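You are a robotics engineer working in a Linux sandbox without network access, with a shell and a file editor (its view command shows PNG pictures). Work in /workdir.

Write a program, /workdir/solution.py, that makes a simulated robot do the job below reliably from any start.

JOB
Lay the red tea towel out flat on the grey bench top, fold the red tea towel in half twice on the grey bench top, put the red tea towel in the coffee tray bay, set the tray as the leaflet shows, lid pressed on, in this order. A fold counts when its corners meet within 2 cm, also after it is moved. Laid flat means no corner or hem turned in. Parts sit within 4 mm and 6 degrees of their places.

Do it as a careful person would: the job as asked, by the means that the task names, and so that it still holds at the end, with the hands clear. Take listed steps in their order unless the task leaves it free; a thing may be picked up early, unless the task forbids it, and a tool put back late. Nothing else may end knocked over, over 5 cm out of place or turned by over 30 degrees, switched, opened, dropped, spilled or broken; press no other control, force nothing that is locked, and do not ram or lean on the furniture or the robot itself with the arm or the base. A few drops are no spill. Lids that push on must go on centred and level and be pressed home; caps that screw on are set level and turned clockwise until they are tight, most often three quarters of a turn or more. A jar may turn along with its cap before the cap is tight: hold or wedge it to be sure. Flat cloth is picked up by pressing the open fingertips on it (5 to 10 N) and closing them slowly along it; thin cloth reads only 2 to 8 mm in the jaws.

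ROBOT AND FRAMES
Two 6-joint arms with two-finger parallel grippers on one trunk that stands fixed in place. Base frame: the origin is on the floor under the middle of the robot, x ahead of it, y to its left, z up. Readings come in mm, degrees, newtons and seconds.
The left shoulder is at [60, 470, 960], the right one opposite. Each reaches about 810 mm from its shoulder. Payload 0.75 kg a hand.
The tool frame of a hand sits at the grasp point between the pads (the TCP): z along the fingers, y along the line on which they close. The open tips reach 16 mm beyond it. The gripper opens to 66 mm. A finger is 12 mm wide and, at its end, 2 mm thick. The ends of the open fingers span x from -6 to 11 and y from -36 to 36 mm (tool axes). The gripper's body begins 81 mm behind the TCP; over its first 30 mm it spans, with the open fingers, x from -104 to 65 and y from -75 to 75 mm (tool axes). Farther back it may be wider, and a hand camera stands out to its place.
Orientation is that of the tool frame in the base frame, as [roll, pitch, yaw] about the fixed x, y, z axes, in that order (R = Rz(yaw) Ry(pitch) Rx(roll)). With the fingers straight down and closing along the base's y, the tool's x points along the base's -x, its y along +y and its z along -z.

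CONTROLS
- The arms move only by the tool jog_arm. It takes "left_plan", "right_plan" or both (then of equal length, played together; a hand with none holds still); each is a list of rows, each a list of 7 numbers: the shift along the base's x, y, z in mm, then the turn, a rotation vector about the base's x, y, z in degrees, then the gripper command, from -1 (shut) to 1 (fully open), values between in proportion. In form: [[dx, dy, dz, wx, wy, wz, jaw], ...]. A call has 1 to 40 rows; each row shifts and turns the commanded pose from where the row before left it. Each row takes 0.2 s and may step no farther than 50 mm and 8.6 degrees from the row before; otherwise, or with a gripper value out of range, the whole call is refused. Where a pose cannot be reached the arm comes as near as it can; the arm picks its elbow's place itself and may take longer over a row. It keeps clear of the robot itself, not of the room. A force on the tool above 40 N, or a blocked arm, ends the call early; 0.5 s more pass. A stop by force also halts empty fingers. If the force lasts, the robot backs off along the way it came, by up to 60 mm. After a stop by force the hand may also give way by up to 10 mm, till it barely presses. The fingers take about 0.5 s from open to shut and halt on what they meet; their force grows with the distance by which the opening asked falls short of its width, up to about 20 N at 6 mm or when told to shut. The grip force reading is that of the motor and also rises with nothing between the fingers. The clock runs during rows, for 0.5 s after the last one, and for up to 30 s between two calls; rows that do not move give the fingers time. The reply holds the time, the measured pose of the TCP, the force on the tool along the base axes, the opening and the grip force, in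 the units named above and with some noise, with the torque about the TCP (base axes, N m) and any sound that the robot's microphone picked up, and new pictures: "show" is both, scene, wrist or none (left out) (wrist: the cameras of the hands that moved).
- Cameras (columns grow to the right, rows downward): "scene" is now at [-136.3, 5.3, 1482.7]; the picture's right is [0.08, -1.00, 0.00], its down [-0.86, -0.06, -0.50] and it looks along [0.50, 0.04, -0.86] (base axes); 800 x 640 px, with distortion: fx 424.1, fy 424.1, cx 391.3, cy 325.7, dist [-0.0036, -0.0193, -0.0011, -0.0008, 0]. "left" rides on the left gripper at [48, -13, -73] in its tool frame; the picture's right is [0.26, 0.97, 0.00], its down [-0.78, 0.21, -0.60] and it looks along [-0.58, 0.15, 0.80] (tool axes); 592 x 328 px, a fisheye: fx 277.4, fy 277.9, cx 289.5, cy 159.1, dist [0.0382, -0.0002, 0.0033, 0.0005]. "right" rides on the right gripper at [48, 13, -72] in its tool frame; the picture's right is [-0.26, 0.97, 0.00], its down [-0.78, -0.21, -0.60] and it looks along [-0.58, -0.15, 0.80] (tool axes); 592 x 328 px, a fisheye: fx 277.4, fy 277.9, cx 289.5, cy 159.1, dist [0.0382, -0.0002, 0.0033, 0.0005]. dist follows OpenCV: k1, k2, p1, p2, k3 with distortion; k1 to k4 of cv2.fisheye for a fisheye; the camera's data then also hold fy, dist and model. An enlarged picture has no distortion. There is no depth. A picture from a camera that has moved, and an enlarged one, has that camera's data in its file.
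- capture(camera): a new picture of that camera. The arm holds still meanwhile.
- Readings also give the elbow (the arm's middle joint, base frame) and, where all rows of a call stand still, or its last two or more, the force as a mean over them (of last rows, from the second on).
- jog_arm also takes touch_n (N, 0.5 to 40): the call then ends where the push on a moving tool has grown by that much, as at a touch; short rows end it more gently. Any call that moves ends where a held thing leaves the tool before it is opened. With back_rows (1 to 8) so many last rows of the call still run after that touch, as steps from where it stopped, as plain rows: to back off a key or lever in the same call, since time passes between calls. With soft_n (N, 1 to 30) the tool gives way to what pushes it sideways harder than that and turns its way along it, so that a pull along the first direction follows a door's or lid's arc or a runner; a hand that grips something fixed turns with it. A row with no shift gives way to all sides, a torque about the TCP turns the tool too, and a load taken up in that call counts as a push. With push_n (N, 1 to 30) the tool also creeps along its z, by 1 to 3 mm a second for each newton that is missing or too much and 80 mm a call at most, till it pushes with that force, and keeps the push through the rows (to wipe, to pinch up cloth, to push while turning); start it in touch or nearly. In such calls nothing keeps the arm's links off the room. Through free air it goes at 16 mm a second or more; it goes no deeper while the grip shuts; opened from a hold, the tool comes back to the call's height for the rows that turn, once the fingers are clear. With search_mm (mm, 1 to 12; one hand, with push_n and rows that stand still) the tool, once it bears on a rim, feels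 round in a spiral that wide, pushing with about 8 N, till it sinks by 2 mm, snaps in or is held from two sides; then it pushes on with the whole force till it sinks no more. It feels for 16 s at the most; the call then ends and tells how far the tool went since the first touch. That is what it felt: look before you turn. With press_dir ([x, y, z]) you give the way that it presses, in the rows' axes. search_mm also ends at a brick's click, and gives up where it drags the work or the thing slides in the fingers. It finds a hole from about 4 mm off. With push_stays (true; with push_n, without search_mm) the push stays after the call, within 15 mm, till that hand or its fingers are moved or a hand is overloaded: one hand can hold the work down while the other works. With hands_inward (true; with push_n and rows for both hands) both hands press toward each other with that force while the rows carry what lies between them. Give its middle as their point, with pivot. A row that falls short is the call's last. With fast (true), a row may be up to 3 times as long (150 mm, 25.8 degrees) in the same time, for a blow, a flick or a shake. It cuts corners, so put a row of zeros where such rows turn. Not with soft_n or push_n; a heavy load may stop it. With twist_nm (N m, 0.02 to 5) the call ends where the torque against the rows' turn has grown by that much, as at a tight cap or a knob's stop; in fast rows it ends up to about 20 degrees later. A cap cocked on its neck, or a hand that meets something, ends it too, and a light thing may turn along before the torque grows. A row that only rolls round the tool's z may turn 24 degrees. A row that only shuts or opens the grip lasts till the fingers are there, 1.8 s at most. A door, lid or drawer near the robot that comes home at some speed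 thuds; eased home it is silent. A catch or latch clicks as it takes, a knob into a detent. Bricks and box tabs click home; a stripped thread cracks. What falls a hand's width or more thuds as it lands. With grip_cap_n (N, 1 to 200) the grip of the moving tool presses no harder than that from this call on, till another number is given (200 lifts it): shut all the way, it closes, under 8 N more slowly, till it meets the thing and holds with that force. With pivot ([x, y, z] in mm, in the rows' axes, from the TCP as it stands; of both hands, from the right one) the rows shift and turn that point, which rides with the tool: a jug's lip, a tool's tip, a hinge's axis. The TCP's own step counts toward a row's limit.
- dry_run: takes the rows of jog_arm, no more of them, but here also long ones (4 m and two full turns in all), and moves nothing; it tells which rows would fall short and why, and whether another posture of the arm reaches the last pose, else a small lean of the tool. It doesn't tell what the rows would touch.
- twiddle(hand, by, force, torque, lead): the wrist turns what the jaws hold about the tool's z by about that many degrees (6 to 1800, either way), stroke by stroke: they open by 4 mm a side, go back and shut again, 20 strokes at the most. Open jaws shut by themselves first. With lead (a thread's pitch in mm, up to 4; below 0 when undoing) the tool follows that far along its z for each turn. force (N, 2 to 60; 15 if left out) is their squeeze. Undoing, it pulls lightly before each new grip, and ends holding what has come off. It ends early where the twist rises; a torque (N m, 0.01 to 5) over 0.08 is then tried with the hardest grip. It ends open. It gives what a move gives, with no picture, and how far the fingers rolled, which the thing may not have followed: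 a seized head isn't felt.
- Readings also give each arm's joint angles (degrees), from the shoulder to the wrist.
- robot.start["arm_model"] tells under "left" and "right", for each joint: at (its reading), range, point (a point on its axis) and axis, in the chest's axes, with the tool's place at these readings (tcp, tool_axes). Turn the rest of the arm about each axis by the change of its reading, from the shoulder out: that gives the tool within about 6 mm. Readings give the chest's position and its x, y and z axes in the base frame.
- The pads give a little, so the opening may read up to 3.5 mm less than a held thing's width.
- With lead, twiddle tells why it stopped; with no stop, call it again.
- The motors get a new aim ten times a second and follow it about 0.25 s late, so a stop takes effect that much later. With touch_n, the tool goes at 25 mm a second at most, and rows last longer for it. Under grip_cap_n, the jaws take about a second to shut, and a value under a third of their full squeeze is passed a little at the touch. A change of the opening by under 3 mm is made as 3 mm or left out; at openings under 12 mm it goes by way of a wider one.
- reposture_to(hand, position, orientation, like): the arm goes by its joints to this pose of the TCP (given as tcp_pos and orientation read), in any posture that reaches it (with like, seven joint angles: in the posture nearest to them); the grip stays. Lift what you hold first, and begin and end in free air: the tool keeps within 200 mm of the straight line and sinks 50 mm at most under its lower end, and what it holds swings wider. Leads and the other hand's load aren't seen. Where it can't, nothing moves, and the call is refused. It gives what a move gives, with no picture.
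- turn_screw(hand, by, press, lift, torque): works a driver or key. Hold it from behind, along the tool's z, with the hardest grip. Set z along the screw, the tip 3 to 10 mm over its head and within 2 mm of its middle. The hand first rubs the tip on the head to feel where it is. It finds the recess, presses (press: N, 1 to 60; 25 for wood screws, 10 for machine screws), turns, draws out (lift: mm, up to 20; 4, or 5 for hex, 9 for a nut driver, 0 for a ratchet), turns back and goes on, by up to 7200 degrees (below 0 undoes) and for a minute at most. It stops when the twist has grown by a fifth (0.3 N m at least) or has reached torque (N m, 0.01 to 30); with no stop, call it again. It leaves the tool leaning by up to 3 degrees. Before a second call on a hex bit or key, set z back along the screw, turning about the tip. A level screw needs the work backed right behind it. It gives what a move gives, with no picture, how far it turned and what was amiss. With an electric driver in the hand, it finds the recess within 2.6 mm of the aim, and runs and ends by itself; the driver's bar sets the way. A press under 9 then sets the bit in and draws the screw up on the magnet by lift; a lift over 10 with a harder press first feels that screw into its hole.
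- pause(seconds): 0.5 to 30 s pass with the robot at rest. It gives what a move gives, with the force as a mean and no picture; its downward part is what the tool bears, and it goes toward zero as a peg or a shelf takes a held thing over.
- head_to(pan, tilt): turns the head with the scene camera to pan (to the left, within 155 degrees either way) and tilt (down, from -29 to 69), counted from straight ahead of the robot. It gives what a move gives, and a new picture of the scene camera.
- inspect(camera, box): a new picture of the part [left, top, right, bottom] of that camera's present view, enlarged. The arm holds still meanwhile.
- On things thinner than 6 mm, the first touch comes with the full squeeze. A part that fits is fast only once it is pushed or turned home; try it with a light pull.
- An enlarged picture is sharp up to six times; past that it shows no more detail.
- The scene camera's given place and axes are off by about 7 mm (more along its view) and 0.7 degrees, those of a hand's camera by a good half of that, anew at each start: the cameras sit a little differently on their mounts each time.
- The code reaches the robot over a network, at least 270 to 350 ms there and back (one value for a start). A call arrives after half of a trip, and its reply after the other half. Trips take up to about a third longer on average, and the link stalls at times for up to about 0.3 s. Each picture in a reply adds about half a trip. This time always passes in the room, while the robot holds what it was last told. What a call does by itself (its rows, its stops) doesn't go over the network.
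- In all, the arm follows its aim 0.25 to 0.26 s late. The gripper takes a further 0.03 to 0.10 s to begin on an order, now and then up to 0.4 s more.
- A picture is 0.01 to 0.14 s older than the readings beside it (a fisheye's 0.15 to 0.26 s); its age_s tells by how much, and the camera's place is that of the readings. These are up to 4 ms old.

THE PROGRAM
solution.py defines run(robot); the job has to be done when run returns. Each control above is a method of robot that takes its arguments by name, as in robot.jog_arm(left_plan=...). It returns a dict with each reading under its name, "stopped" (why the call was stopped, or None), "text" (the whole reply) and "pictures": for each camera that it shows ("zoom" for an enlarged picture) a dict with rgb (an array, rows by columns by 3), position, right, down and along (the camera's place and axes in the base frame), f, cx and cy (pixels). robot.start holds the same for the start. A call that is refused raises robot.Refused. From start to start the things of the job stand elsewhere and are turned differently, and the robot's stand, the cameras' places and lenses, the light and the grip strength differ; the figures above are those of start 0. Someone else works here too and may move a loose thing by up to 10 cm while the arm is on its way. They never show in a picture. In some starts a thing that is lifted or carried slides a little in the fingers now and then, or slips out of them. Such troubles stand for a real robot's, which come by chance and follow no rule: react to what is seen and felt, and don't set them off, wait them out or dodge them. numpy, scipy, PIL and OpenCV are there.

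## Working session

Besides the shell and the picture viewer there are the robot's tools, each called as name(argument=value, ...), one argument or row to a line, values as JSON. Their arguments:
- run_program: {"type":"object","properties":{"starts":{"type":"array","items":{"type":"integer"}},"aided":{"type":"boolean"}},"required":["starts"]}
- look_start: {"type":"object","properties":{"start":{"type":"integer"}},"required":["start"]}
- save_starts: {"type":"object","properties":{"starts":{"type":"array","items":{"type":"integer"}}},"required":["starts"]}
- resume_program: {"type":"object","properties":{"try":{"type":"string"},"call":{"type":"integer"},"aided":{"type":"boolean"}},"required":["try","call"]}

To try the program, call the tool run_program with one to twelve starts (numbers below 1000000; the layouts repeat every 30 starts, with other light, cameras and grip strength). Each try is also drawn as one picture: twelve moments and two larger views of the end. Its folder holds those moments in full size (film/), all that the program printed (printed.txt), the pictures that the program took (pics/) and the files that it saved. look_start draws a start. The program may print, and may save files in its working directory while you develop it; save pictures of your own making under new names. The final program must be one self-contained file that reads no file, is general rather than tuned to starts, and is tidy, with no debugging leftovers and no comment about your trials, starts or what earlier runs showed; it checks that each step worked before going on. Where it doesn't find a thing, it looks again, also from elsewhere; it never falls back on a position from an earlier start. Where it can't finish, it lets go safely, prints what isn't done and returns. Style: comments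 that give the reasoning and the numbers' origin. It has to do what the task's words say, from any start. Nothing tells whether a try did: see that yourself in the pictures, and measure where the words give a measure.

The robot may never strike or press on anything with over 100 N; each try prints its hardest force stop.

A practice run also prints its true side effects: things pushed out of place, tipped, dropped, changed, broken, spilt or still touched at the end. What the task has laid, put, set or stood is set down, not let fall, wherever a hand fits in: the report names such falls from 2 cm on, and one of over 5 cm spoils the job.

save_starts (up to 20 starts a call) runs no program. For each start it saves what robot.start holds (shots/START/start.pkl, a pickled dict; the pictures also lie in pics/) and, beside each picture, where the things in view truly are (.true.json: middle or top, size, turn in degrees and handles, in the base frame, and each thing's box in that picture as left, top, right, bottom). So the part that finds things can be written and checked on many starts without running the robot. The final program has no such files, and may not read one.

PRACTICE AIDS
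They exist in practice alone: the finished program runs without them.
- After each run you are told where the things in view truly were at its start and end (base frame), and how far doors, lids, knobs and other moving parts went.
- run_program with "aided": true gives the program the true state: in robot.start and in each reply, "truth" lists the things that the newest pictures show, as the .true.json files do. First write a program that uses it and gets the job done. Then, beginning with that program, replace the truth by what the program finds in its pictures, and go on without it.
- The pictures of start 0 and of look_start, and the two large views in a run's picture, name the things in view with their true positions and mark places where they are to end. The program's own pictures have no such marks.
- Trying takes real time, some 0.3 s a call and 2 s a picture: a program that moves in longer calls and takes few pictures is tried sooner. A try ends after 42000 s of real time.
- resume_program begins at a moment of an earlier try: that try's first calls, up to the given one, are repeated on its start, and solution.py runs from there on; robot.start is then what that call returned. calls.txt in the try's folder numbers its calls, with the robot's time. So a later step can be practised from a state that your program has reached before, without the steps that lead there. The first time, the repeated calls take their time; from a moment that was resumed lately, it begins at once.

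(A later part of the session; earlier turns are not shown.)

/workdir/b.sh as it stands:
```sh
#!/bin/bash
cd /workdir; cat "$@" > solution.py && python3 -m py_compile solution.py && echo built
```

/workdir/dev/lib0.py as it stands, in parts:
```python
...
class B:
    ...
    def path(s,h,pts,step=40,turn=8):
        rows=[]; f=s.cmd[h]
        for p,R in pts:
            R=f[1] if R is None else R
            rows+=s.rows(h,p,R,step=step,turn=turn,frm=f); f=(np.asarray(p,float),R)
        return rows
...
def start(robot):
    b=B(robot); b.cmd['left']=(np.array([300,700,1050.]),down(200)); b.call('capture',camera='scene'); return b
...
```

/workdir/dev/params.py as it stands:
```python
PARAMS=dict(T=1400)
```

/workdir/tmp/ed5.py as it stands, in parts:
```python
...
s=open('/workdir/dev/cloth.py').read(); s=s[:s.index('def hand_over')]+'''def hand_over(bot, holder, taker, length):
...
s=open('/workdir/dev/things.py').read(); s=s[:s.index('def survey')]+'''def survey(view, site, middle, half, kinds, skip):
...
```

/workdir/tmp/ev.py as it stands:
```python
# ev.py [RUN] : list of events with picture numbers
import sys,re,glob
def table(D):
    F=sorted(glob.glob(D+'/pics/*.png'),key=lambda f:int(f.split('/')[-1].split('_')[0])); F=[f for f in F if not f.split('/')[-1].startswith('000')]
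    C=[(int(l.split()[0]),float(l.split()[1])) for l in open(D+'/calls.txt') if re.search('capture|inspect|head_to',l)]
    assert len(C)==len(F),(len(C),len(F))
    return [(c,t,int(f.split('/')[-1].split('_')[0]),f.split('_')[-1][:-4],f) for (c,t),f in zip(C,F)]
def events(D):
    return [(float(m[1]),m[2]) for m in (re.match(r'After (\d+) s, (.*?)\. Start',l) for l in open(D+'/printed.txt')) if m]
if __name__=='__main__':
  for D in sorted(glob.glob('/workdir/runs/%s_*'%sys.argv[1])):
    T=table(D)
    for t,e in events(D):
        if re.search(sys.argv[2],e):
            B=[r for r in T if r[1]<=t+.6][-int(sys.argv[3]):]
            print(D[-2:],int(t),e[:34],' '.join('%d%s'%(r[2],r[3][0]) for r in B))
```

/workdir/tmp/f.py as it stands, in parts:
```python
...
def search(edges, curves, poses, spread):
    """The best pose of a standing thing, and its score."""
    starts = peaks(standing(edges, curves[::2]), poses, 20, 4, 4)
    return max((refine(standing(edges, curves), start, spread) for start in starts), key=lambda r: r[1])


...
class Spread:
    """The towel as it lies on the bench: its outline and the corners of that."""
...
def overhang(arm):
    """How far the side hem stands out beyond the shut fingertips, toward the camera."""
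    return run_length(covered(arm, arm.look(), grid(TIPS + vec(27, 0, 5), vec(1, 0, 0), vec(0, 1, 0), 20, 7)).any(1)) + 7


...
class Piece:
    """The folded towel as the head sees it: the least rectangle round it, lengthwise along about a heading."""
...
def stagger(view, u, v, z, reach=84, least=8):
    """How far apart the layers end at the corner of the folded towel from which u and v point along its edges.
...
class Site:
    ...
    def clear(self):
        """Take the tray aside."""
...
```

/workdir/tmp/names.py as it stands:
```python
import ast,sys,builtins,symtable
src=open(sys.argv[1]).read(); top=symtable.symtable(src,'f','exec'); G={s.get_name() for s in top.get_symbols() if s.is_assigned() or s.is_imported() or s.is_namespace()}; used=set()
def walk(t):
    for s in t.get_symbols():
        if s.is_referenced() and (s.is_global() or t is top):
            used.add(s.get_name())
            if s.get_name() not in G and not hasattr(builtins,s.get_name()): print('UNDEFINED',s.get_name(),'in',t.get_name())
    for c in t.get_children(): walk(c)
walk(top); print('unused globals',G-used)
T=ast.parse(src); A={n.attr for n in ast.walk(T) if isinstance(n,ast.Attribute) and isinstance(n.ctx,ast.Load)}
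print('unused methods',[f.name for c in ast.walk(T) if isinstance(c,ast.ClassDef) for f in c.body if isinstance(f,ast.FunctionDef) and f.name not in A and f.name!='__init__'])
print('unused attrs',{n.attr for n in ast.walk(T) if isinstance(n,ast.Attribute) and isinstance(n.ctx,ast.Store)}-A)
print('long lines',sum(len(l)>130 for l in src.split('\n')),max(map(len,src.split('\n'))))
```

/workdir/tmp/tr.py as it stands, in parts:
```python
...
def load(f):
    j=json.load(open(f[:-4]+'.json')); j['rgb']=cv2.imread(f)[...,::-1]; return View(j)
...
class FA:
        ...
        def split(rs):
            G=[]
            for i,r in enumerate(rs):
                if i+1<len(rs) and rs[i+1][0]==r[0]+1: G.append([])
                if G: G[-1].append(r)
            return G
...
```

View /workdir/tmp/m.png

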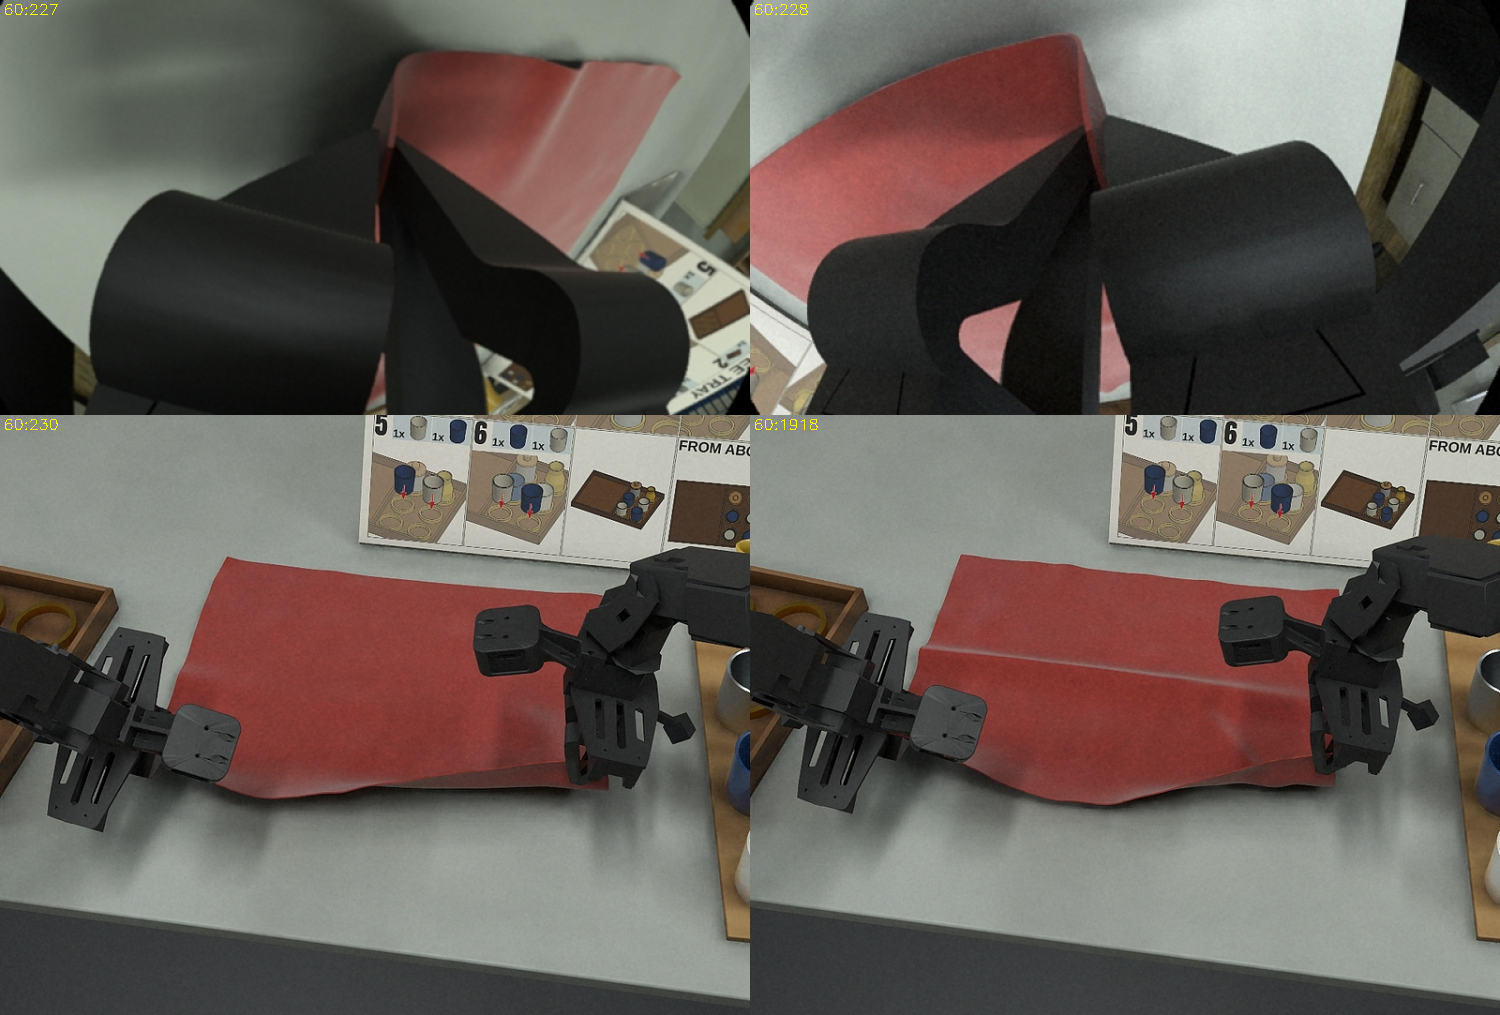

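```bash
cd /workdir; cat dev/wrap.py | head -40; grep -h "STOP\|stopped\|short" runs/1[67]?_*/log.txt | grep -v "sides short" | sed 's/[0-9.-]\+/N/g' | cut -c1-260 | sort | uniq -c | sort -rn | head -20
```

```text
_run=run
def run(robot):
    P.update(PARAMS)
    try: _run(robot)
    except Cut: L('CUT')
    except Exception:
        import traceback; L(traceback.format_exc()[-900:])
    703    STOP N stopped in row N (left hand): the torque grew by the amount asked; the commanded pose is now the me
    254    STOP N stopped in row N (right hand): the torque grew by the amount asked; the commanded pose is now the m
     81     N right hand out of reach, approached as far as the arm can: row N (row N: the arm would meet the robot's body; short by N mm and N degre
     72     N left hand out of reach, approached as far as the arm can: row N (row N: joint N at its end (N is at the shoulder); short by N mm and N d
     60     N right hand out of reach, approached as far as the arm can: row N (row N: joint N at its end (N is at the shoulder); short by N mm and N 
     58    STOP N stopped in row N (right hand): the held thing left the tool; the commanded pose is now the measured 
     51    STOP N stopped in row N (left hand): the held thing left the tool; the commanded pose is now the measured o
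     36     N right hand out of reach, approached as far as the arm can: row N (row N: the arm would meet the robot's body; short by N mm and N degree
     17     N left hand out of reach, approached as far as the arm can: row N (row N: joint N at its end (N is at the shoulder); short by N mm and N 
     14    STOP N stopped in row N (left hand): the held thing left the tool; the commanded pose is now the measured 
     14     N right hand out of reach, approached as far as the arm can: row N (row N: the arm is stretched; short by N mm and N degrees)
     12     N left hand out of reach, approached as far as the arm can: row N (row N: joint N at its end (N is at the shoulder); short by N mm and N
      9     N right hand out of reach, approached as far as the arm can: row N (row N: joint N at its end (N is at the shoulder); short by N mm and N
      8     N right hand out of reach, approached as far as the arm can: row N (row N: the arm can't take that pose from this posture; short by N mm and
      6    STOP N stopped in row N (left hand): the torque grew by the amount asked; the commanded pose is now the mea
      6     N right hand out of reach, approached as far as the arm can: row N (row N: the arm would meet the robot's body; short by N mm and N deg
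      6     N left hand out of reach, approached as far as the arm can: row N (row N: the arm would meet the robot's body; short by N mm and N degrees
      6     N left hand out of reach, approached as far as the arm can: row N (row N: the arm is stretched; short by N mm and N degrees)
      6     N left hand out of reach, approached as far as the arm can: row N (row N: the arm can't take that pose from this posture; short by N mm and 
      5    STOP N stopped in row N (right hand): the held thing left the tool; the commanded pose is now the measured
```

```bash
cd /workdir; grep -B1 -A1 "out of reach, app" runs/16[789]_*/log.txt runs/17[01]_*/log.txt | sed 's/runs\///; s/_start/s/; s/\/log.txt//; s/hand out of reach, approached as far as the arm can//; s/ (1 is at the shoulder)//' | grep -v "^--" | cut -c1-150 | head -120; grep -n "out of reach" dev/dbg.py | cut -c1-250
```

```text
167s12-     HOLD l a0 d47 w 2.7 f 33
167s12:    180 right : row 4 (row 4: the arm would meet the robot's body; short by 4.0 mm and 0.0 degree
167s12-191    trace r [-26.   24.9] floor 740 entry 104 off -4 end 29 30:  40,0 40,0 32,0 23,0 w 2.5
167s12-   lowB 153 141
167s12:    252 left : row 2 (row 2: the arm is stretched; short by 8.0 mm and 0.0 degrees)
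167s12-   piece [414.5  56.6] 88  388 x 151 fill 0.974
167s13-510    trace r [-30.   1.] floor 748 entry 127 off -4 end 23 30:  40,0 40,0 40,0 24,0 w 0.0
167s13:    513 right : row 12 (row 12: the arm would meet the robot's body; short by 17.0 mm and 0.0 deg
167s13:    516 right : row 1 (row 1: the arm would meet the robot's body; short by 15.0 mm and 6.0 degre
167s13:    519 right : row 11 (row 11: the arm would meet the robot's body; short by 7.0 mm and 0.0 degr
167s13-532    trace r [-37.   5.] floor 789 entry 123 off -4 end 10 30:  40,0 40,0 40,0 40,0 26,0 w 0.0
167s15-     HOLD l a0 d47 w 2.3 f 10
167s15:    351 right : row 1 (row 1: the arm would meet the robot's body; short by 14.0 mm and 0.0 degre
167s15:    353 right : row 1 (row 1: the arm would meet the robot's body; short by 16.0 mm and 1.0 degre
167s15:    355 right : row 1 (row 1: the arm would meet the robot's body; short by 16.0 mm and 1.0 degre
167s15:    357 right : row 1 (row 1: the arm would meet the robot's body; short by 15.0 mm and 1.0 degre
167s15:    359 right : row 1 (row 1: the arm would meet the robot's body; short by 17.0 mm and 1.0 degre
167s15:    361 right : row 1 (row 1: the arm would meet the robot's body; short by 21.0 mm and 0.0 degre
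167s15:    363 right : row 1 (row 1: the arm would meet the robot's body; short by 17.0 mm and 0.0 degre
167s15:    364 right : row 1 (row 1: the arm would meet the robot's body; short by 8.0 mm and 0.0 degree
167s15-365   catch r [219.2  48.7 990. ] len 492 w 0.0 true d [ 82. 183. 280. 334.]
167s15:    367 right : row 1 (row 1: the arm would meet the robot's body; short by 26.0 mm and 1.0 degre
167s15:    381 right : row 1 (row 1: the arm would meet the robot's body; short by 14.0 mm and 0.0 degre
167s15:    383 right : row 1 (row 1: the arm would meet the robot's body; short by 16.0 mm and 0.0 degre
167s15:    385 right : row 1 (row 1: the arm would meet the robot's body; short by 16.0 mm and 0.0 degre
167s15:    387 right : row 1 (row 1: the arm would meet the robot's body; short by 16.0 mm and 0.0 degre
167s15:    389 right : row 1 (row 1: the arm would meet the robot's body; short by 19.0 mm and 1.0 degre
167s15:    391 right : row 1 (row 1: the arm would meet the robot's body; short by 24.0 mm and 1.0 degre
167s15:    393 right : row 1 (row 1: the arm would meet the robot's body; short by 18.0 mm and 0.0 degre
167s15:    394 right : row 1 (row 1: the arm would meet the robot's body; short by 8.0 mm and 0.0 degree
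167s15-395   catch r [219.1  48.5 990. ] len 490 w 0.0 true d [ 85. 187. 285. 339.]
167s15:    397 right : row 1 (row 1: the arm would meet the robot's body; short by 29.0 mm and 1.0 degre
167s15:    411 right : row 1 (row 1: the arm would meet the robot's body; short by 13.0 mm and 0.0 degre
167s15:    413 right : row 1 (row 1: the arm would meet the robot's body; short by 14.0 mm and 0.0 degre
167s15:    415 right : row 1 (row 1: the arm would meet the robot's body; short by 14.0 mm and 0.0 degre
167s15:    417 right : row 1 (row 1: the arm would meet the robot's body; short by 13.0 mm and 0.0 degre
167s15:    419 right : row 1 (row 1: the arm would meet the robot's body; short by 15.0 mm and 0.0 degre
167s15:    421 right : row 1 (row 1: the arm would meet the robot's body; short by 22.0 mm and 0.0 degre
167s15:    423 right : row 1 (row 1: the arm would meet the robot's body; short by 19.0 mm and 0.0 degre
167s15:    424 right : row 1 (row 1: the arm would meet the robot's body; short by 7.0 mm and 0.0 degree
167s15-425   catch r [221.2  52.3 990. ] len 490 w 0.0 true d [ 82. 183. 282. 335.]
167s15:    427 right : row 1 (row 1: the arm would meet the robot's body; short by 24.0 mm and 1.0 degre
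167s15:    441 right : row 1 (row 1: the arm would meet the robot's body; short by 16.0 mm and 0.0 degre
167s15:    443 right : row 1 (row 1: the arm would meet the robot's body; short by 17.0 mm and 0.0 degre
167s15:    445 right : row 1 (row 1: the arm would meet the robot's body; short by 17.0 mm and 0.0 degre
167s15:    447 right : row 1 (row 1: the arm would meet the robot's body; short by 17.0 mm and 0.0 degre
167s15:    449 right : row 1 (row 1: the arm would meet the robot's body; short by 17.0 mm and 0.0 degre
167s15:    451 right : row 1 (row 1: the arm would meet the robot's body; short by 26.0 mm and 0.0 degre
167s15:    453 right : row 1 (row 1: the arm would meet the robot's body; short by 20.0 mm and 0.0 degre
167s15:    454 right : row 1 (row 1: the arm would meet the robot's body; short by 7.0 mm and 0.0 degree
167s15-455   catch r [217.1  45.2 990. ] len 489 w 0.0 true d [ 84. 186. 287. 339.]
167s15:    457 right : row 1 (row 1: the arm would meet the robot's body; short by 27.0 mm and 1.0 degre
167s15-457 UNDONE t=804 two opposite corners could not be caught 
167s15:    477 right : row 1 (row 1: the arm would meet the robot's body; short by 17.0 mm and 0.0 degre
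167s15:    479 right : row 1 (row 1: the arm would meet the robot's body; short by 18.0 mm and 0.0 degre
167s15:    481 right : row 1 (row 1: the arm would meet the robot's body; short by 18.0 mm and 0.0 degre
167s15:    483 right : row 1 (row 1: the arm would meet the robot's body; short by 18.0 mm and 0.0 degre
167s15:    485 right : row 1 (row 1: the arm would meet the robot's body; short by 18.0 mm and 0.0 degre
167s15:    487 right : row 1 (row 1: the arm would meet the robot's body; short by 29.0 mm and 0.0 degre
167s15:    489 right : row 1 (row 1: the arm would meet the robot's body; short by 19.0 mm and 0.0 degre
167s15:    490 right : row 1 (row 1: the arm would meet the robot's body; short by 7.0 mm and 0.0 degree
167s15-491   catch r [215.9  44.8 990. ] len 492 w 0.0 true d [ 84. 185. 285. 338.]
167s15:    493 right : row 1 (row 1: the arm would meet the robot's body; short by 29.0 mm and 1.0 degre
167s15:    507 right : row 1 (row 1: the arm would meet the robot's body; short by 16.0 mm and 0.0 degre
167s15:    509 right : row 1 (row 1: the arm would meet the robot's body; short by 17.0 mm and 1.0 degre
167s15:    511 right : row 1 (row 1: the arm would meet the robot's body; short by 17.0 mm and 1.0 degre
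167s15:    513 right : row 1 (row 1: the arm would meet the robot's body; short by 17.0 mm and 1.0 degre
167s15:    515 right : row 1 (row 1: the arm would meet the robot's body; short by 19.0 mm and 0.0 degre
167s15:    517 right : row 1 (row 1: the arm would meet the robot's body; short by 28.0 mm and 0.0 degre
167s15:    519 right : row 1 (row 1: the arm would meet the robot's body; short by 18.0 mm and 0.0 degre
167s15:    520 right : row 1 (row 1: the arm would meet the robot's body; short by 8.0 mm and 0.0 degree
167s15-521   catch r [217.4  46.1 990. ] len 493 w 0.0 true d [ 85. 188. 288. 341.]
167s15:    523 right : row 1 (row 1: the arm would meet the robot's body; short by 26.0 mm and 1.0 degre
167s15-545   catch r [ 291.5   -2.3 1184. ] len 297 w 1.6 true d [ 82. 184. 285. 336.]
167s16-   BITE r 68 -1 24 13 240
167s16:    237 right : row 1 (row 1: the arm is stretched; short by 0.0 mm and 3.0 degrees)
167s16-242 SHEET t=496 314,225,10 403,-140,1 614,-134,19 597,230,10 top 27 open 0.87
167s16-   lowB 147 151
167s16:    418 left : row 2 (row 2: joint 5 at its end; short by 9.0 mm and 0.0 d
167s16-   piece [447.5  73.8] 90  399 x 152 fill 0.974
167s16-526   catch l [ 387.2  -14.1 1163.4] len 299 w 1.7 true d [102. 198. 284. 324.]
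167s16:    547 right : row 1 (row 1: the arm would meet the robot's body; short by 10.0 mm and 0.0 degre
167s16:    549 right : row 1 (row 1: the arm would meet the robot's body; short by 14.0 mm and 0.0 degre
167s16:    551 right : row 1 (row 1: the arm would meet the robot's body; short by 14.0 mm and 0.0 degre
167s16:    553 right : row 1 (row 1: the arm would meet the robot's body; short by 14.0 mm and 0.0 degre
167s16:    555 right : row 1 (row 1: the arm would meet the robot's body; short by 28.0 mm and 0.0 degre
167s16:    557 right : row 1 (row 1: the arm would meet the robot's body; short by 20.0 mm and 0.0 degre
167s16:    558 right : row 1 (row 1: the arm would meet the robot's body; short by 7.0 mm and 0.0 degree
167s16-559   catch r [220.3  44.5 990. ] len 486 w 0.0 true d [ 14. 243. 346. 446.]
167s16:    561 right : row 1 (row 1: the arm would meet the robot's body; short by 27.0 mm and 1.0 degre
167s16-583   catch r [ 413.   -12.4 1059.2] len 420 w 1.7 true d [ 14. 248. 351. 450.]
167s2-180    trace r [-26.8  24.2] floor 740 entry 107 off -4 end 36 30:  40,0 40,0 27,0 w 0.0
167s2:    186 right : row 1 (row 1: the arm would meet the robot's body; short by 10.0 mm and 6.0 degre
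167s2:    189 right : row 1 (row 1: the arm would meet the robot's body; short by 8.0 mm and 4.0 degree
167s2-196    trace r [-45.8  32.3] floor 756 entry 98 off -4 end 49 30:  40,0 18,3 w 0.0
167s2:    198 right : row 3 (row 3: the arm would meet the robot's body; short by 3.0 mm and 0.0 degree
167s2:    199 right : row 12 (row 12: the arm would meet the robot's body; short by 30.0 mm and 0.0 deg
167s2:    202 right : row 1 (row 1: the arm would meet the robot's body; short by 13.0 mm and 6.0 degre
167s2:    203 right : row 1 (row 1: the arm would meet the robot's body; short by 0.0 mm and 0.0 degree
167s2:    205 right : row 10 (row 10: the arm would meet the robot's body; short by 4.0 mm and 0.0 degr
167s2-218    trace r [-41.6  58.3] floor 799 entry 85 off -4 end 10 30:  40,2 40,2 40,4 40,8 24,4 w 0.0
167s2-407    trace r [-28.2  19.7] floor 740 entry 112 off -4 end 36 30:  40,0 40,0 23,25 w 0.0
167s2:    410 right : row 13 (row 13: the arm would meet the robot's body; short by 17.0 mm and 0.0 deg
167s2:    413 right : row 1 (row 1: the arm would meet the robot's body; short by 13.0 mm and 6.0 degre
167s2:    414 right : row 1 (row 1: the arm would meet the robot's body; short by 0.0 mm and 0.0 degree
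167s2:    416 right : row 1 (row 1: the arm would meet the robot's body; short by 8.0 mm and 4.0 degree
167s2-429    trace r [-43.3  28.6] floor 786 entry 103 off -4 end 10 30:  40,21 40,24 40,23 40,18 23,21 w 0.0
167s2:    432 right : row 12 (row 12: the arm would meet the robot's body; short by 30.0 mm and 0.0 deg
167s2:    435 right : row 1 (row 1: the arm would meet the robot's body; short by 11.0 mm and 6.0 degre
167s2:    436 right : row 1 (row 1: the arm would meet the robot's body; short by 0.0 mm and 0.0 degree
167s2:    438 right : row 10 (row 10: the arm would meet the robot's body; short by 8.0 mm and 0.0 degr
167s2:    439 right : row 1 (row 1: the arm would meet the robot's body; short by 7.0 mm and 0.0 degree
167s2-451    trace r [-42.3  32.6] floor 799 entry 98 off -4 end 10 30:  40,0 40,6 40,3 40,12 26,4 w 0.0
167s3-169    trace r [1.1 5. ] floor 742 entry 126 off 10 end 31 34:  40,22 40,22 30,27 25,20 w 1.8
167s3:    180 left : row 10 (row 10: joint 2 at its end; short by 3.0 mm and 3.0
167s3-187    trace l [ 1.5 37. ] floor 744 entry 340 off 34 end 36 24:  40,40 40,33 23,24 w 1.8
167s4-     HOLD l a0 d47 w 2.4 f 33
167s4:    732 right : row 3 (row 3: the arm would meet the robot's body; short by 6.0 mm and 0.0 degree
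167s4-743    trace r [-29.9 -12.4] floor 741 entry 137 off -4 end 26 30:  40,28 40,25 35,27 27,0 w 2.0
167s5-   lowB 148 151
```

```bash
cd /workdir; python3 - <<'E'
import glob,re,collections
C=collections.defaultdict(list)
for f in sorted(glob.glob('runs/16[89]_*/log.txt')+glob.glob('runs/17[01]_*/log.txt')):
    Ls=[l for l in open(f) if 'torque grew' not in l]
    def tag(l): return ' '.join(re.sub(r'[-\d.\[\],:()]+',' ',l).split()[:2])
    for i,l in enumerate(Ls):
        if 'out of reach, app' in l or 'STOP' in l:
            j=i
            while j>0 and ('out of reach' in Ls[j] or 'STOP' in Ls[j]): j-=1
            k=i
            while k<len(Ls)-1 and ('out of reach' in Ls[k] or 'STOP' in Ls[k]): k+=1
            why=re.search(r'\(row \d+: (.*?)[;(]',l) if 'out of' in l else re.search(r'hand\): (.{20})',l)
            C[(tag(Ls[j]),tag(Ls[k]),'left' if 'left hand' in l else 'right',why and why[1][:28])].append(f.split('/')[1].replace('_start','s')+':'+re.search(r'\d+',l)[0]+'r'+re.search(r'row (\d+)',l)[1])
for k,v in sorted(C.items(),key=lambda kv:-len(kv[1])): print(len(v),k,' '.join(v[:4]))
E
```

```text
20 ('HOLD r', 'r shift', 'right', 'joint 2 at its end ') 169s29:307r3 169s29:309r5 169s29:310r5 169s29:312r2
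11 ('HOLD l', 'l shift', 'left', 'joint 2 at its end ') 170s43:544r5 170s43:546r3 170s43:547r5 170s43:549r2
10 ('tip ang', 'r shift', 'right', 'joint 2 at its end ') 168s19:530r4 168s19:531r2 168s19:532r1 168s19:533r1
7 ('r shift', 'HOLD r', 'right', 'the held thing left ') 168s17:493r6 168s23:152r5 168s24:567r6 169s39:127r5
6 ('BITE r', 'SHEET t=', 'right', 'the arm is stretched') 168s18:733r3 169s32:191r2 169s38:122r3 169s40:293r1
6 ('l shift', 'HOLD l', 'left', 'the held thing left ') 168s19:457r6 168s21:736r6 169s38:97r5 170s47:297r14
5 ('r shift', 'HOLD r', 'right', 'joint 2 at its end ') 168s19:534r5 169s29:301r11 169s29:316r7 169s29:331r7
5 ('BITE r', 'SHEET t=', 'right', "the arm can't take that pose") 169s33:207r1 169s33:286r1 169s33:434r1 169s35:174r1
4 ('trace l', 'trace l', 'left', 'the arm would meet the robot') 168s18:641r4 168s18:658r12 168s18:661r1 168s18:662r1
4 ('HOLD l', 'trace r', 'right', 'the arm would meet the robot') 169s29:194r6 169s30:712r3 169s40:143r4 170s49:660r4
3 ('tray w', 'tray', 'right', 'the held thing left ') 168s23:491r4 169s38:369r5 169s38:400r1
3 ('catch r', 'tray w', 'right', 'the held thing left ') 170s48:42r30 170s51:40r13 170s52:42r16
3 ('VARIANT', 'trace r', 'right', 'the arm would meet the robot') 171s30:240r4 171s42:172r4 171s42:353r4
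3 ('span', 'SHEET t=', 'right', 'the arm is stretched') 171s35:404r3 171s47:410r2 171s48:359r3
2 ('trace r', 'trace r', 'right', 'the arm would meet the robot') 169s29:212r3 169s29:457r3
2 ('l shift', 'HOLD l', 'left', 'joint 2 at its end ') 170s43:553r10 170s43:568r7
1 ('catch r', 'tray w', 'left', 'the arm was blocked;') 168s17:42r27
1 ('BITE r', 'widths', 'right', 'the held thing left ') 168s19:477r6
1 ('LONG HEM', 'BITE l', 'left', 'the force on the too') 168s19:538r6
1 ('LONG HEM', 'widths', 'left', 'the held thing left ') 168s24:515r6
1 ('catch r', 'FLIP right', 'right', 'joint 4 at its end ') 169s31:64r11
1 ('FLIP right', 'catch r', 'right', 'joint 4 at its end ') 169s31:65r6
1 ('catch l', 'widths', 'left', 'the held thing left ') 169s33:88r14
1 ('trace r', 'trace l', 'left', 'joint 2 at its end ') 169s33:417r13
1 ('BITE r', 'SHEET t=', 'right', 'the force on the too') 169s36:104r6
1 ('lowB', 'piece x', 'right', 'joint 5 at its end ') 169s37:208r2
1 ('ends', 'piece x', 'left', 'the force on the too') 169s38:327r4
1 ('tray w', 'tray', 'left', 'the held thing left ') 169s38:361r4
1 ('BITE r', 'SHEET t=', 'left', "the arm can't take that pose") 169s40:293r1
1 ('UV top', 'piece x', 'left', "the arm can't take that pose") 170s41:284r1
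1 ('plan', 'first', 'right', 'the arm would meet the robot') 170s41:424r20
1 ('lowB', 'piece x', 'left', 'the arm is stretched') 170s42:282r2
1 ('touch', 'press', 'right', 'the force on the too') 170s42:536r3
1 ('catch r', 'tray w', 'left', 'the held thing left ') 170s43:60r32
1 ('HOLD l', 'widths', 'left', 'the held thing left ') 170s48:87r10
1 ('trace l', 'HOLD l', 'left', "the arm can't take that pose") 171s30:274r5
1 ('BITE r', 'span', 'left', 'the force on the too') 171s33:258r6
1 ('span', 'SHEET t=', 'right', "the arm can't take that pose") 171s33:264r1
1 ('LONG HEM', 'widths', 'right', 'the held thing left ') 171s48:174r6
```

```bash
cd /workdir; cat > tmp/fs.py <<'E'
import sys; sys.path.insert(0,'/workdir/tmp')
from tr import *
import f as M
rec=[]; _ih=M.innermost_hem
def ih(*a): r=_ih(*a); rec.append(r); return r
M.innermost_hem=ih
def st(view,u,v,z,**k):
    rec.clear(); g=M.stagger(view,u,v,z,**k); return '%4.0f(%4.1f %4.1f%s)'%(g,rec[0],rec[1],'T' if rec[2] else ' ')
def folds(D):
    T=table(D); s=''.join(r[3][0] for r in T); out=[]
    for m in re.finditer(r'lrzlr(z+)lrlrszzz',s): out.append((m.start(),1,T[m.start():m.end()]))
    for m in re.finditer(r'rrrzlrlrlrlrszz',s): out.append((m.start(),2,T[m.start():m.end()]))
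    for m in re.finditer(r'szszz(llz)?',s):
        if s[m.start()-1]=='l': out.append((m.start(),3,T[m.start():m.end()]))
    return sorted(out)
if __name__=='__main__':
  for D in sorted(glob.glob('/workdir/runs/%s_*'%sys.argv[1])):
    for _,k,T in folds(D):
      try:
        if k==1:
            pc=Piece(Spread(load(T[-3][4])),90)
            ov=[overhang(FA(T[i][4])) for i in (0,1)]
            print(D[-2:],'F1 %4d'%T[-3][2],'len %.0f x %.0f'%(pc.length,pc.width),'L',st(load(T[-2][4]),-pc.u,pc.v,743),'R',st(load(T[-1][4]),pc.u,pc.v,743),'over',ov,'rolls',len(T)-13)
        elif k==2:
            pc=Piece(Spread(load(T[-2][4])),38)
            print(D[-2:],'     F2 %4d'%T[-2][2],'len %.0f x %.0f'%(pc.length,pc.width),st(load(T[-1][4]),-pc.u,pc.v,743))
        else:
            pc=Piece(Spread(load(T[3][4]),751),0)
            print(D[-2:],'          B %4d'%T[3][2],'len %.0f x %.0f'%(pc.length,pc.width),st(load(T[4][4]),-pc.u,pc.v,751),len(T)>5 and st(load(T[-1][4]),-pc.u,pc.v,751,reach=36,least=16),T[-1][2])
      except Exception as e: print(D[-2:],k,T[0][2],e)
E
python3 tmp/fs.py 172
```

```text
60 F1 1507 len 398 x 152 L   10( 1.0  3.0 ) R    5( 5.5  3.0 ) over [24, 35] rolls 6
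60      F2 1566 len 200 x 159   26( 2.0  4.0 )
60 F1 2312 len 403 x 154 L   23( 4.0  1.5 ) R    8( 8.0  0.0 ) over [22, 33] rolls 4
61 F1  701 len 394 x 148 L    5( 1.5  1.5 ) R    6( 4.0  0.5 ) over [35, 19] rolls 5
61      F2  760 len 199 x 159    8( 4.0  1.5 )
61           B  801 len 194 x 149    5( 0.0  0.0 )   11( 9.5  1.0 ) 807
62 F1  402 len 395 x 150 L    4( 1.0  0.0 ) R    2( 0.0  2.5 ) over [19, 18] rolls 7
62      F2  462 len 197 x 169   33(19.0  0.0 )
62 F1  936 len 394 x 147 L   72( 0.0 74.5 ) R   59( 0.0 58.0 ) over [32, 30] rolls 5
62 F1 1570 len 396 x 154 L   19( 0.0 10.0 ) R   23(21.0  6.5 ) over [43, 26] rolls 5
62 F1 1848 len 395 x 151 L   12( 0.0  0.0 ) R    3( 0.0  1.5 ) over [31, 27] rolls 5
62      F2 1920 len 195 x 168   10(10.0  0.0 )
62           B 1959 len 188 x 158   17( 0.0  2.5 )   14(13.0  0.5 ) 1965
63 F1  335 len 393 x 149 L    6( 0.0  0.0 ) R   10( 3.0  5.0 ) over [41, 30] rolls 2
63      F2  438 len 199 x 162    8( 1.5  0.0 )
63           B  479 len 194 x 159    6( 0.5  4.5 )   28(18.0  5.5 ) 485
63 F1 1324 len 394 x 151 L    6( 1.0  5.5 ) R    4( 2.0  3.0 ) over [34, 33] rolls 8
63      F2 1384 len 194 x 156   58(58.0  1.0 )
63 F1 2280 len 396 x 148 L    9( 0.0  0.0 ) R   12( 9.0  7.0 ) over [43, 24] rolls 7
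63      F2 2340 len 197 x 157    7(11.5  1.0 )
63           B 2379 len 197 x 154   23(15.0 21.0 ) False 2380
63 F1 2591 len 394 x 151 L   18( 1.0 14.0 ) R    6( 8.0  0.0 ) over [27, 27] rolls 7
63      F2 2648 len 185 x 164    7( 7.5  1.0 )
63           B 2687 len 184 x 155   19( 8.5 13.5 )   18(11.0 12.5 ) 2693
64 F1  839 len 396 x 152 L    9( 2.5  5.5 ) R    4( 0.5  0.0 ) over [26, 31] rolls 4
64      F2  900 len 199 x 165   19( 0.0  0.0 )
64           B  939 len 197 x 152   18( 0.5  1.5 )   12( 9.0  0.5 ) 945
65 F1  434 len 400 x 153 L    3( 4.0  2.0 ) R    8( 3.5  0.0 ) over [32, 33] rolls 8
65      F2  494 len 202 x 163   19(15.0  1.0 )
65           B  536 len 200 x 157   20(18.0 13.0 )   25(23.0  4.0 ) 542
65 F1  954 len 400 x 153 L    3( 0.0  1.0 ) R    7( 5.0  3.5 ) over [33, 31] rolls 6
65      F2 1013 len 201 x 161   17( 4.5  0.0 )
65           B 1052 len 202 x 155   12( 9.5  1.0 )   15(12.0  2.0 ) 1058
66 F1 1157 len 398 x 154 L    1( 2.0  0.0 ) R   17( 7.0  4.5 ) over [21, 36] rolls 11
66      F2 1214 len 197 x 161   17( 0.0  0.0 )
66           B 1255 len 199 x 155   12(11.0 10.0 )   13(12.5  1.0 ) 1261
67 F1 1931 len 388 x 146 L   12( 1.0 13.5 ) R   11(13.0  0.5 ) over [27, 31] rolls 10
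67      F2 1989 len 198 x 158   16( 9.5  2.5 )
67           B 2028 len 196 x 157   13(14.5  5.5 )   18(20.5  0.0 ) 2034
67 F1 2461 len 392 x 149 L   38( 1.0 36.5 ) R   14(12.0  3.5 ) over [7, 35] rolls 7
67 F1 2880 len 396 x 152 L    9( 0.0  6.5 ) R   11( 3.5  6.0 ) over [24, 34] rolls 7
67      F2 2940 len 201 x 158   21(11.5  1.0 )
67           B 2981 len 202 x 157   10( 0.0 13.5 )   27(29.0  9.0 ) 2987
68 F1  327 len 398 x 152 L   12( 1.5  7.5 ) R    8( 4.0  2.0 ) over [39, 28] rolls 6
68      F2  387 len 197 x 160   70(69.5  7.0 )
68 F1  911 len 401 x 144 L   58(11.0 56.0 ) R   51( 0.0 48.0 ) over [35, 35] rolls 2
68 F1 1191 len 395 x 156 L    8( 2.0  8.5 ) R    4( 0.5  4.0 ) over [18, 31] rolls 8
68      F2 1250 len 188 x 159   57(56.5  5.0 )
68 F1 1635 len 395 x 153 L    3( 2.0  3.0 ) R    2( 2.0  1.5 ) over [17, 30] rolls 8
68      F2 1692 len 197 x 167   11(10.5  4.5 )
68           B 1731 len 197 x 158    5( 8.0  2.0 )   17(12.0  1.0 ) 1737
69 F1  355 len 399 x 149 L   21( 1.0 14.0 ) R   22( 8.0  0.0 ) over [23, 34] rolls 11
69 F1  838 len 392 x 150 L   11( 2.5  0.0 ) R    7( 3.0  2.0 ) over [28, 30] rolls 7
69      F2  899 len 200 x 151   65(64.5  3.0 )
69 F1 2703 len 393 x 148 L   11( 0.0  1.5 ) R   11( 5.5  0.0 ) over [31, 28] rolls 8
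69      F2 2760 len 197 x 162   31(16.5  1.5 )
70 F1  244 len 392 x 154 L   18( 0.0  9.0 ) R    6( 2.5  2.0 ) over [30, 28] rolls 7
70 F1  860 len 396 x 152 L   11( 3.5  4.5 ) R   23( 7.5 10.0 ) over [27, 34] rolls 10
70 F1 1235 len 399 x 152 L   15( 0.5  0.0 ) R   31( 6.0  0.0 ) over [26, 22] rolls 9
70 F1 3150 len 393 x 150 L   40( 9.5 39.5 ) R   33( 5.5 33.0 ) over [13, 21] rolls 5
71 F1  247 len 404 x 154 L    3( 3.0  1.5 ) R    3( 1.5  0.0 ) over [23, 29] rolls 6
71      F2  308 len 199 x 167   11(11.5  1.0 )
71           B  349 len 197 x 151   12(12.0  0.0 )   17(16.5  2.0 ) 355
```

```bash
cd /workdir; ls dev; wc -l dev/*.py; cat bp.sh final.sh; cat tmp/ed1.py
```

```text
cloth.py
cloth_136.py
cloth_163.py
cloth_164.py
cloth_165.py
cloth_167.py
cloth_168.py
cloth_169.py
cloth_170.py
cloth_171.py
core.py
crock.py
crock_170.py
crock_171.py
dbg.py
e.py
e1.py
e10.py
e11.py
e12.py
e13.py
e14.py
e15.py
e16.py
e17.py
e18.py
e2.py
e3.py
e4.py
e5.py
e6.py
e7.py
e8.py
e9.py
e_play.py
e_x.py
fit.py
fold.py
fold_136.py
fold_163.py
fold_165.py
fold_167.py
fold_168.py
fold_169.py
fold_170.py
fold_171.py
fold_flip.py
fold_margin.py
fold_tent.py
head.py
lay.py
lib0.py
m1.py
m2.py
m3.py
m4.py
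main.py
main_170.py
main_171.py
old166
params.py
pinch.py
see.py
see_168.py
see_169.py
see_170.py
sites.py
spread.py
spread_164.py
spread_165.py
spread_167.py
spread_168.py
spread_169.py
spread_170.py
spread_171.py
things.py
things_170.py
things_171.py
towel.py
towel_old.py
vis.py
wrap.py
   304 dev/cloth.py
   228 dev/cloth_136.py
   236 dev/cloth_163.py
   229 dev/cloth_164.py
   259 dev/cloth_165.py
   282 dev/cloth_167.py
   288 dev/cloth_168.py
   291 dev/cloth_169.py
   294 dev/cloth_170.py
   303 dev/cloth_171.py
   392 dev/core.py
   340 dev/crock.py
   339 dev/crock_170.py
   337 dev/crock_171.py
    96 dev/dbg.py
     6 dev/e.py
     7 dev/e1.py
     8 dev/e10.py
    18 dev/e11.py
     4 dev/e12.py
    25 dev/e13.py
    33 dev/e14.py
    12 dev/e15.py
    27 dev/e16.py
    30 dev/e17.py
    15 dev/e18.py
     9 dev/e2.py
    12 dev/e3.py
     9 dev/e4.py
     4 dev/e5.py
    11 dev/e6.py
     9 dev/e7.py
    22 dev/e8.py
     9 dev/e9.py
    13 dev/e_play.py
    10 dev/e_x.py
   155 dev/fit.py
   288 dev/fold.py
   204 dev/fold_136.py
   205 dev/fold_163.py
   205 dev/fold_165.py
   259 dev/fold_167.py
   257 dev/fold_168.py
   275 dev/fold_169.py
   280 dev/fold_170.py
   282 dev/fold_171.py
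   204 dev/fold_flip.py
   182 dev/fold_margin.py
   203 dev/fold_tent.py
     5 dev/head.py
   155 dev/lay.py
   163 dev/lib0.py
    21 dev/m1.py
    27 dev/m2.py
    16 dev/m3.py
    22 dev/m4.py
    60 dev/main.py
    60 dev/main_170.py
    60 dev/main_171.py
     1 dev/params.py
    86 dev/pinch.py
   304 dev/see.py
   296 dev/see_168.py
   296 dev/see_169.py
   304 dev/see_170.py
     1 dev/sites.py
   294 dev/spread.py
   215 dev/spread_164.py
   236 dev/spread_165.py
   285 dev/spread_167.py
   274 dev/spread_168.py
   287 dev/spread_169.py
   289 dev/spread_170.py
   294 dev/spread_171.py
   128 dev/things.py
   114 dev/things_170.py
   127 dev/things_171.py
   169 dev/towel.py
   150 dev/towel_old.py
    46 dev/vis.py
     7 dev/wrap.py
 12302 total
cd /workdir; echo "PARAMS=dict($2)" > dev/params.py; ./b.sh dev/core.py dev/fit.py dev/things.py dev/see.py dev/cloth.py dev/spread.py dev/fold.py dev/crock.py dev/dbg.py dev/sites.py dev/params.py dev/$1.py dev/wrap.py
#!/bin/bash
# builds the final file without debug lines -> $1
cd /workdir; python3 - "$1" <<'P'
import sys
parts=[open('dev/%s.py'%n).read() for n in 'head core fit things see cloth spread fold crock main'.split()]
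s=parts[0]+'\n\n\n'.join('\n'.join(l for l in p.split('\n') if not l.rstrip().endswith('#D')).strip('\n') for p in parts[1:])+'\n'
open(sys.argv[1],'w').write(s)
P
python3 -m py_compile $1 && wc $1; python3 tmp/names.py $1
import re
def sub(f,a,b,n=1):
    s=open('/workdir/dev/'+f).read(); assert s.count(a)>=1,(f,a); assert n!=1 or s.count(a)==1,(f,a,s.count(a)); open('/workdir/dev/'+f,'w').write(s.replace(a,b))
def block(f,start,end,new):
    s=open('/workdir/dev/'+f).read(); i=s.index(start); j=s.index(end,i+1) if end else len(s); open('/workdir/dev/'+f,'w').write(s[:i]+new+s[j:])
```

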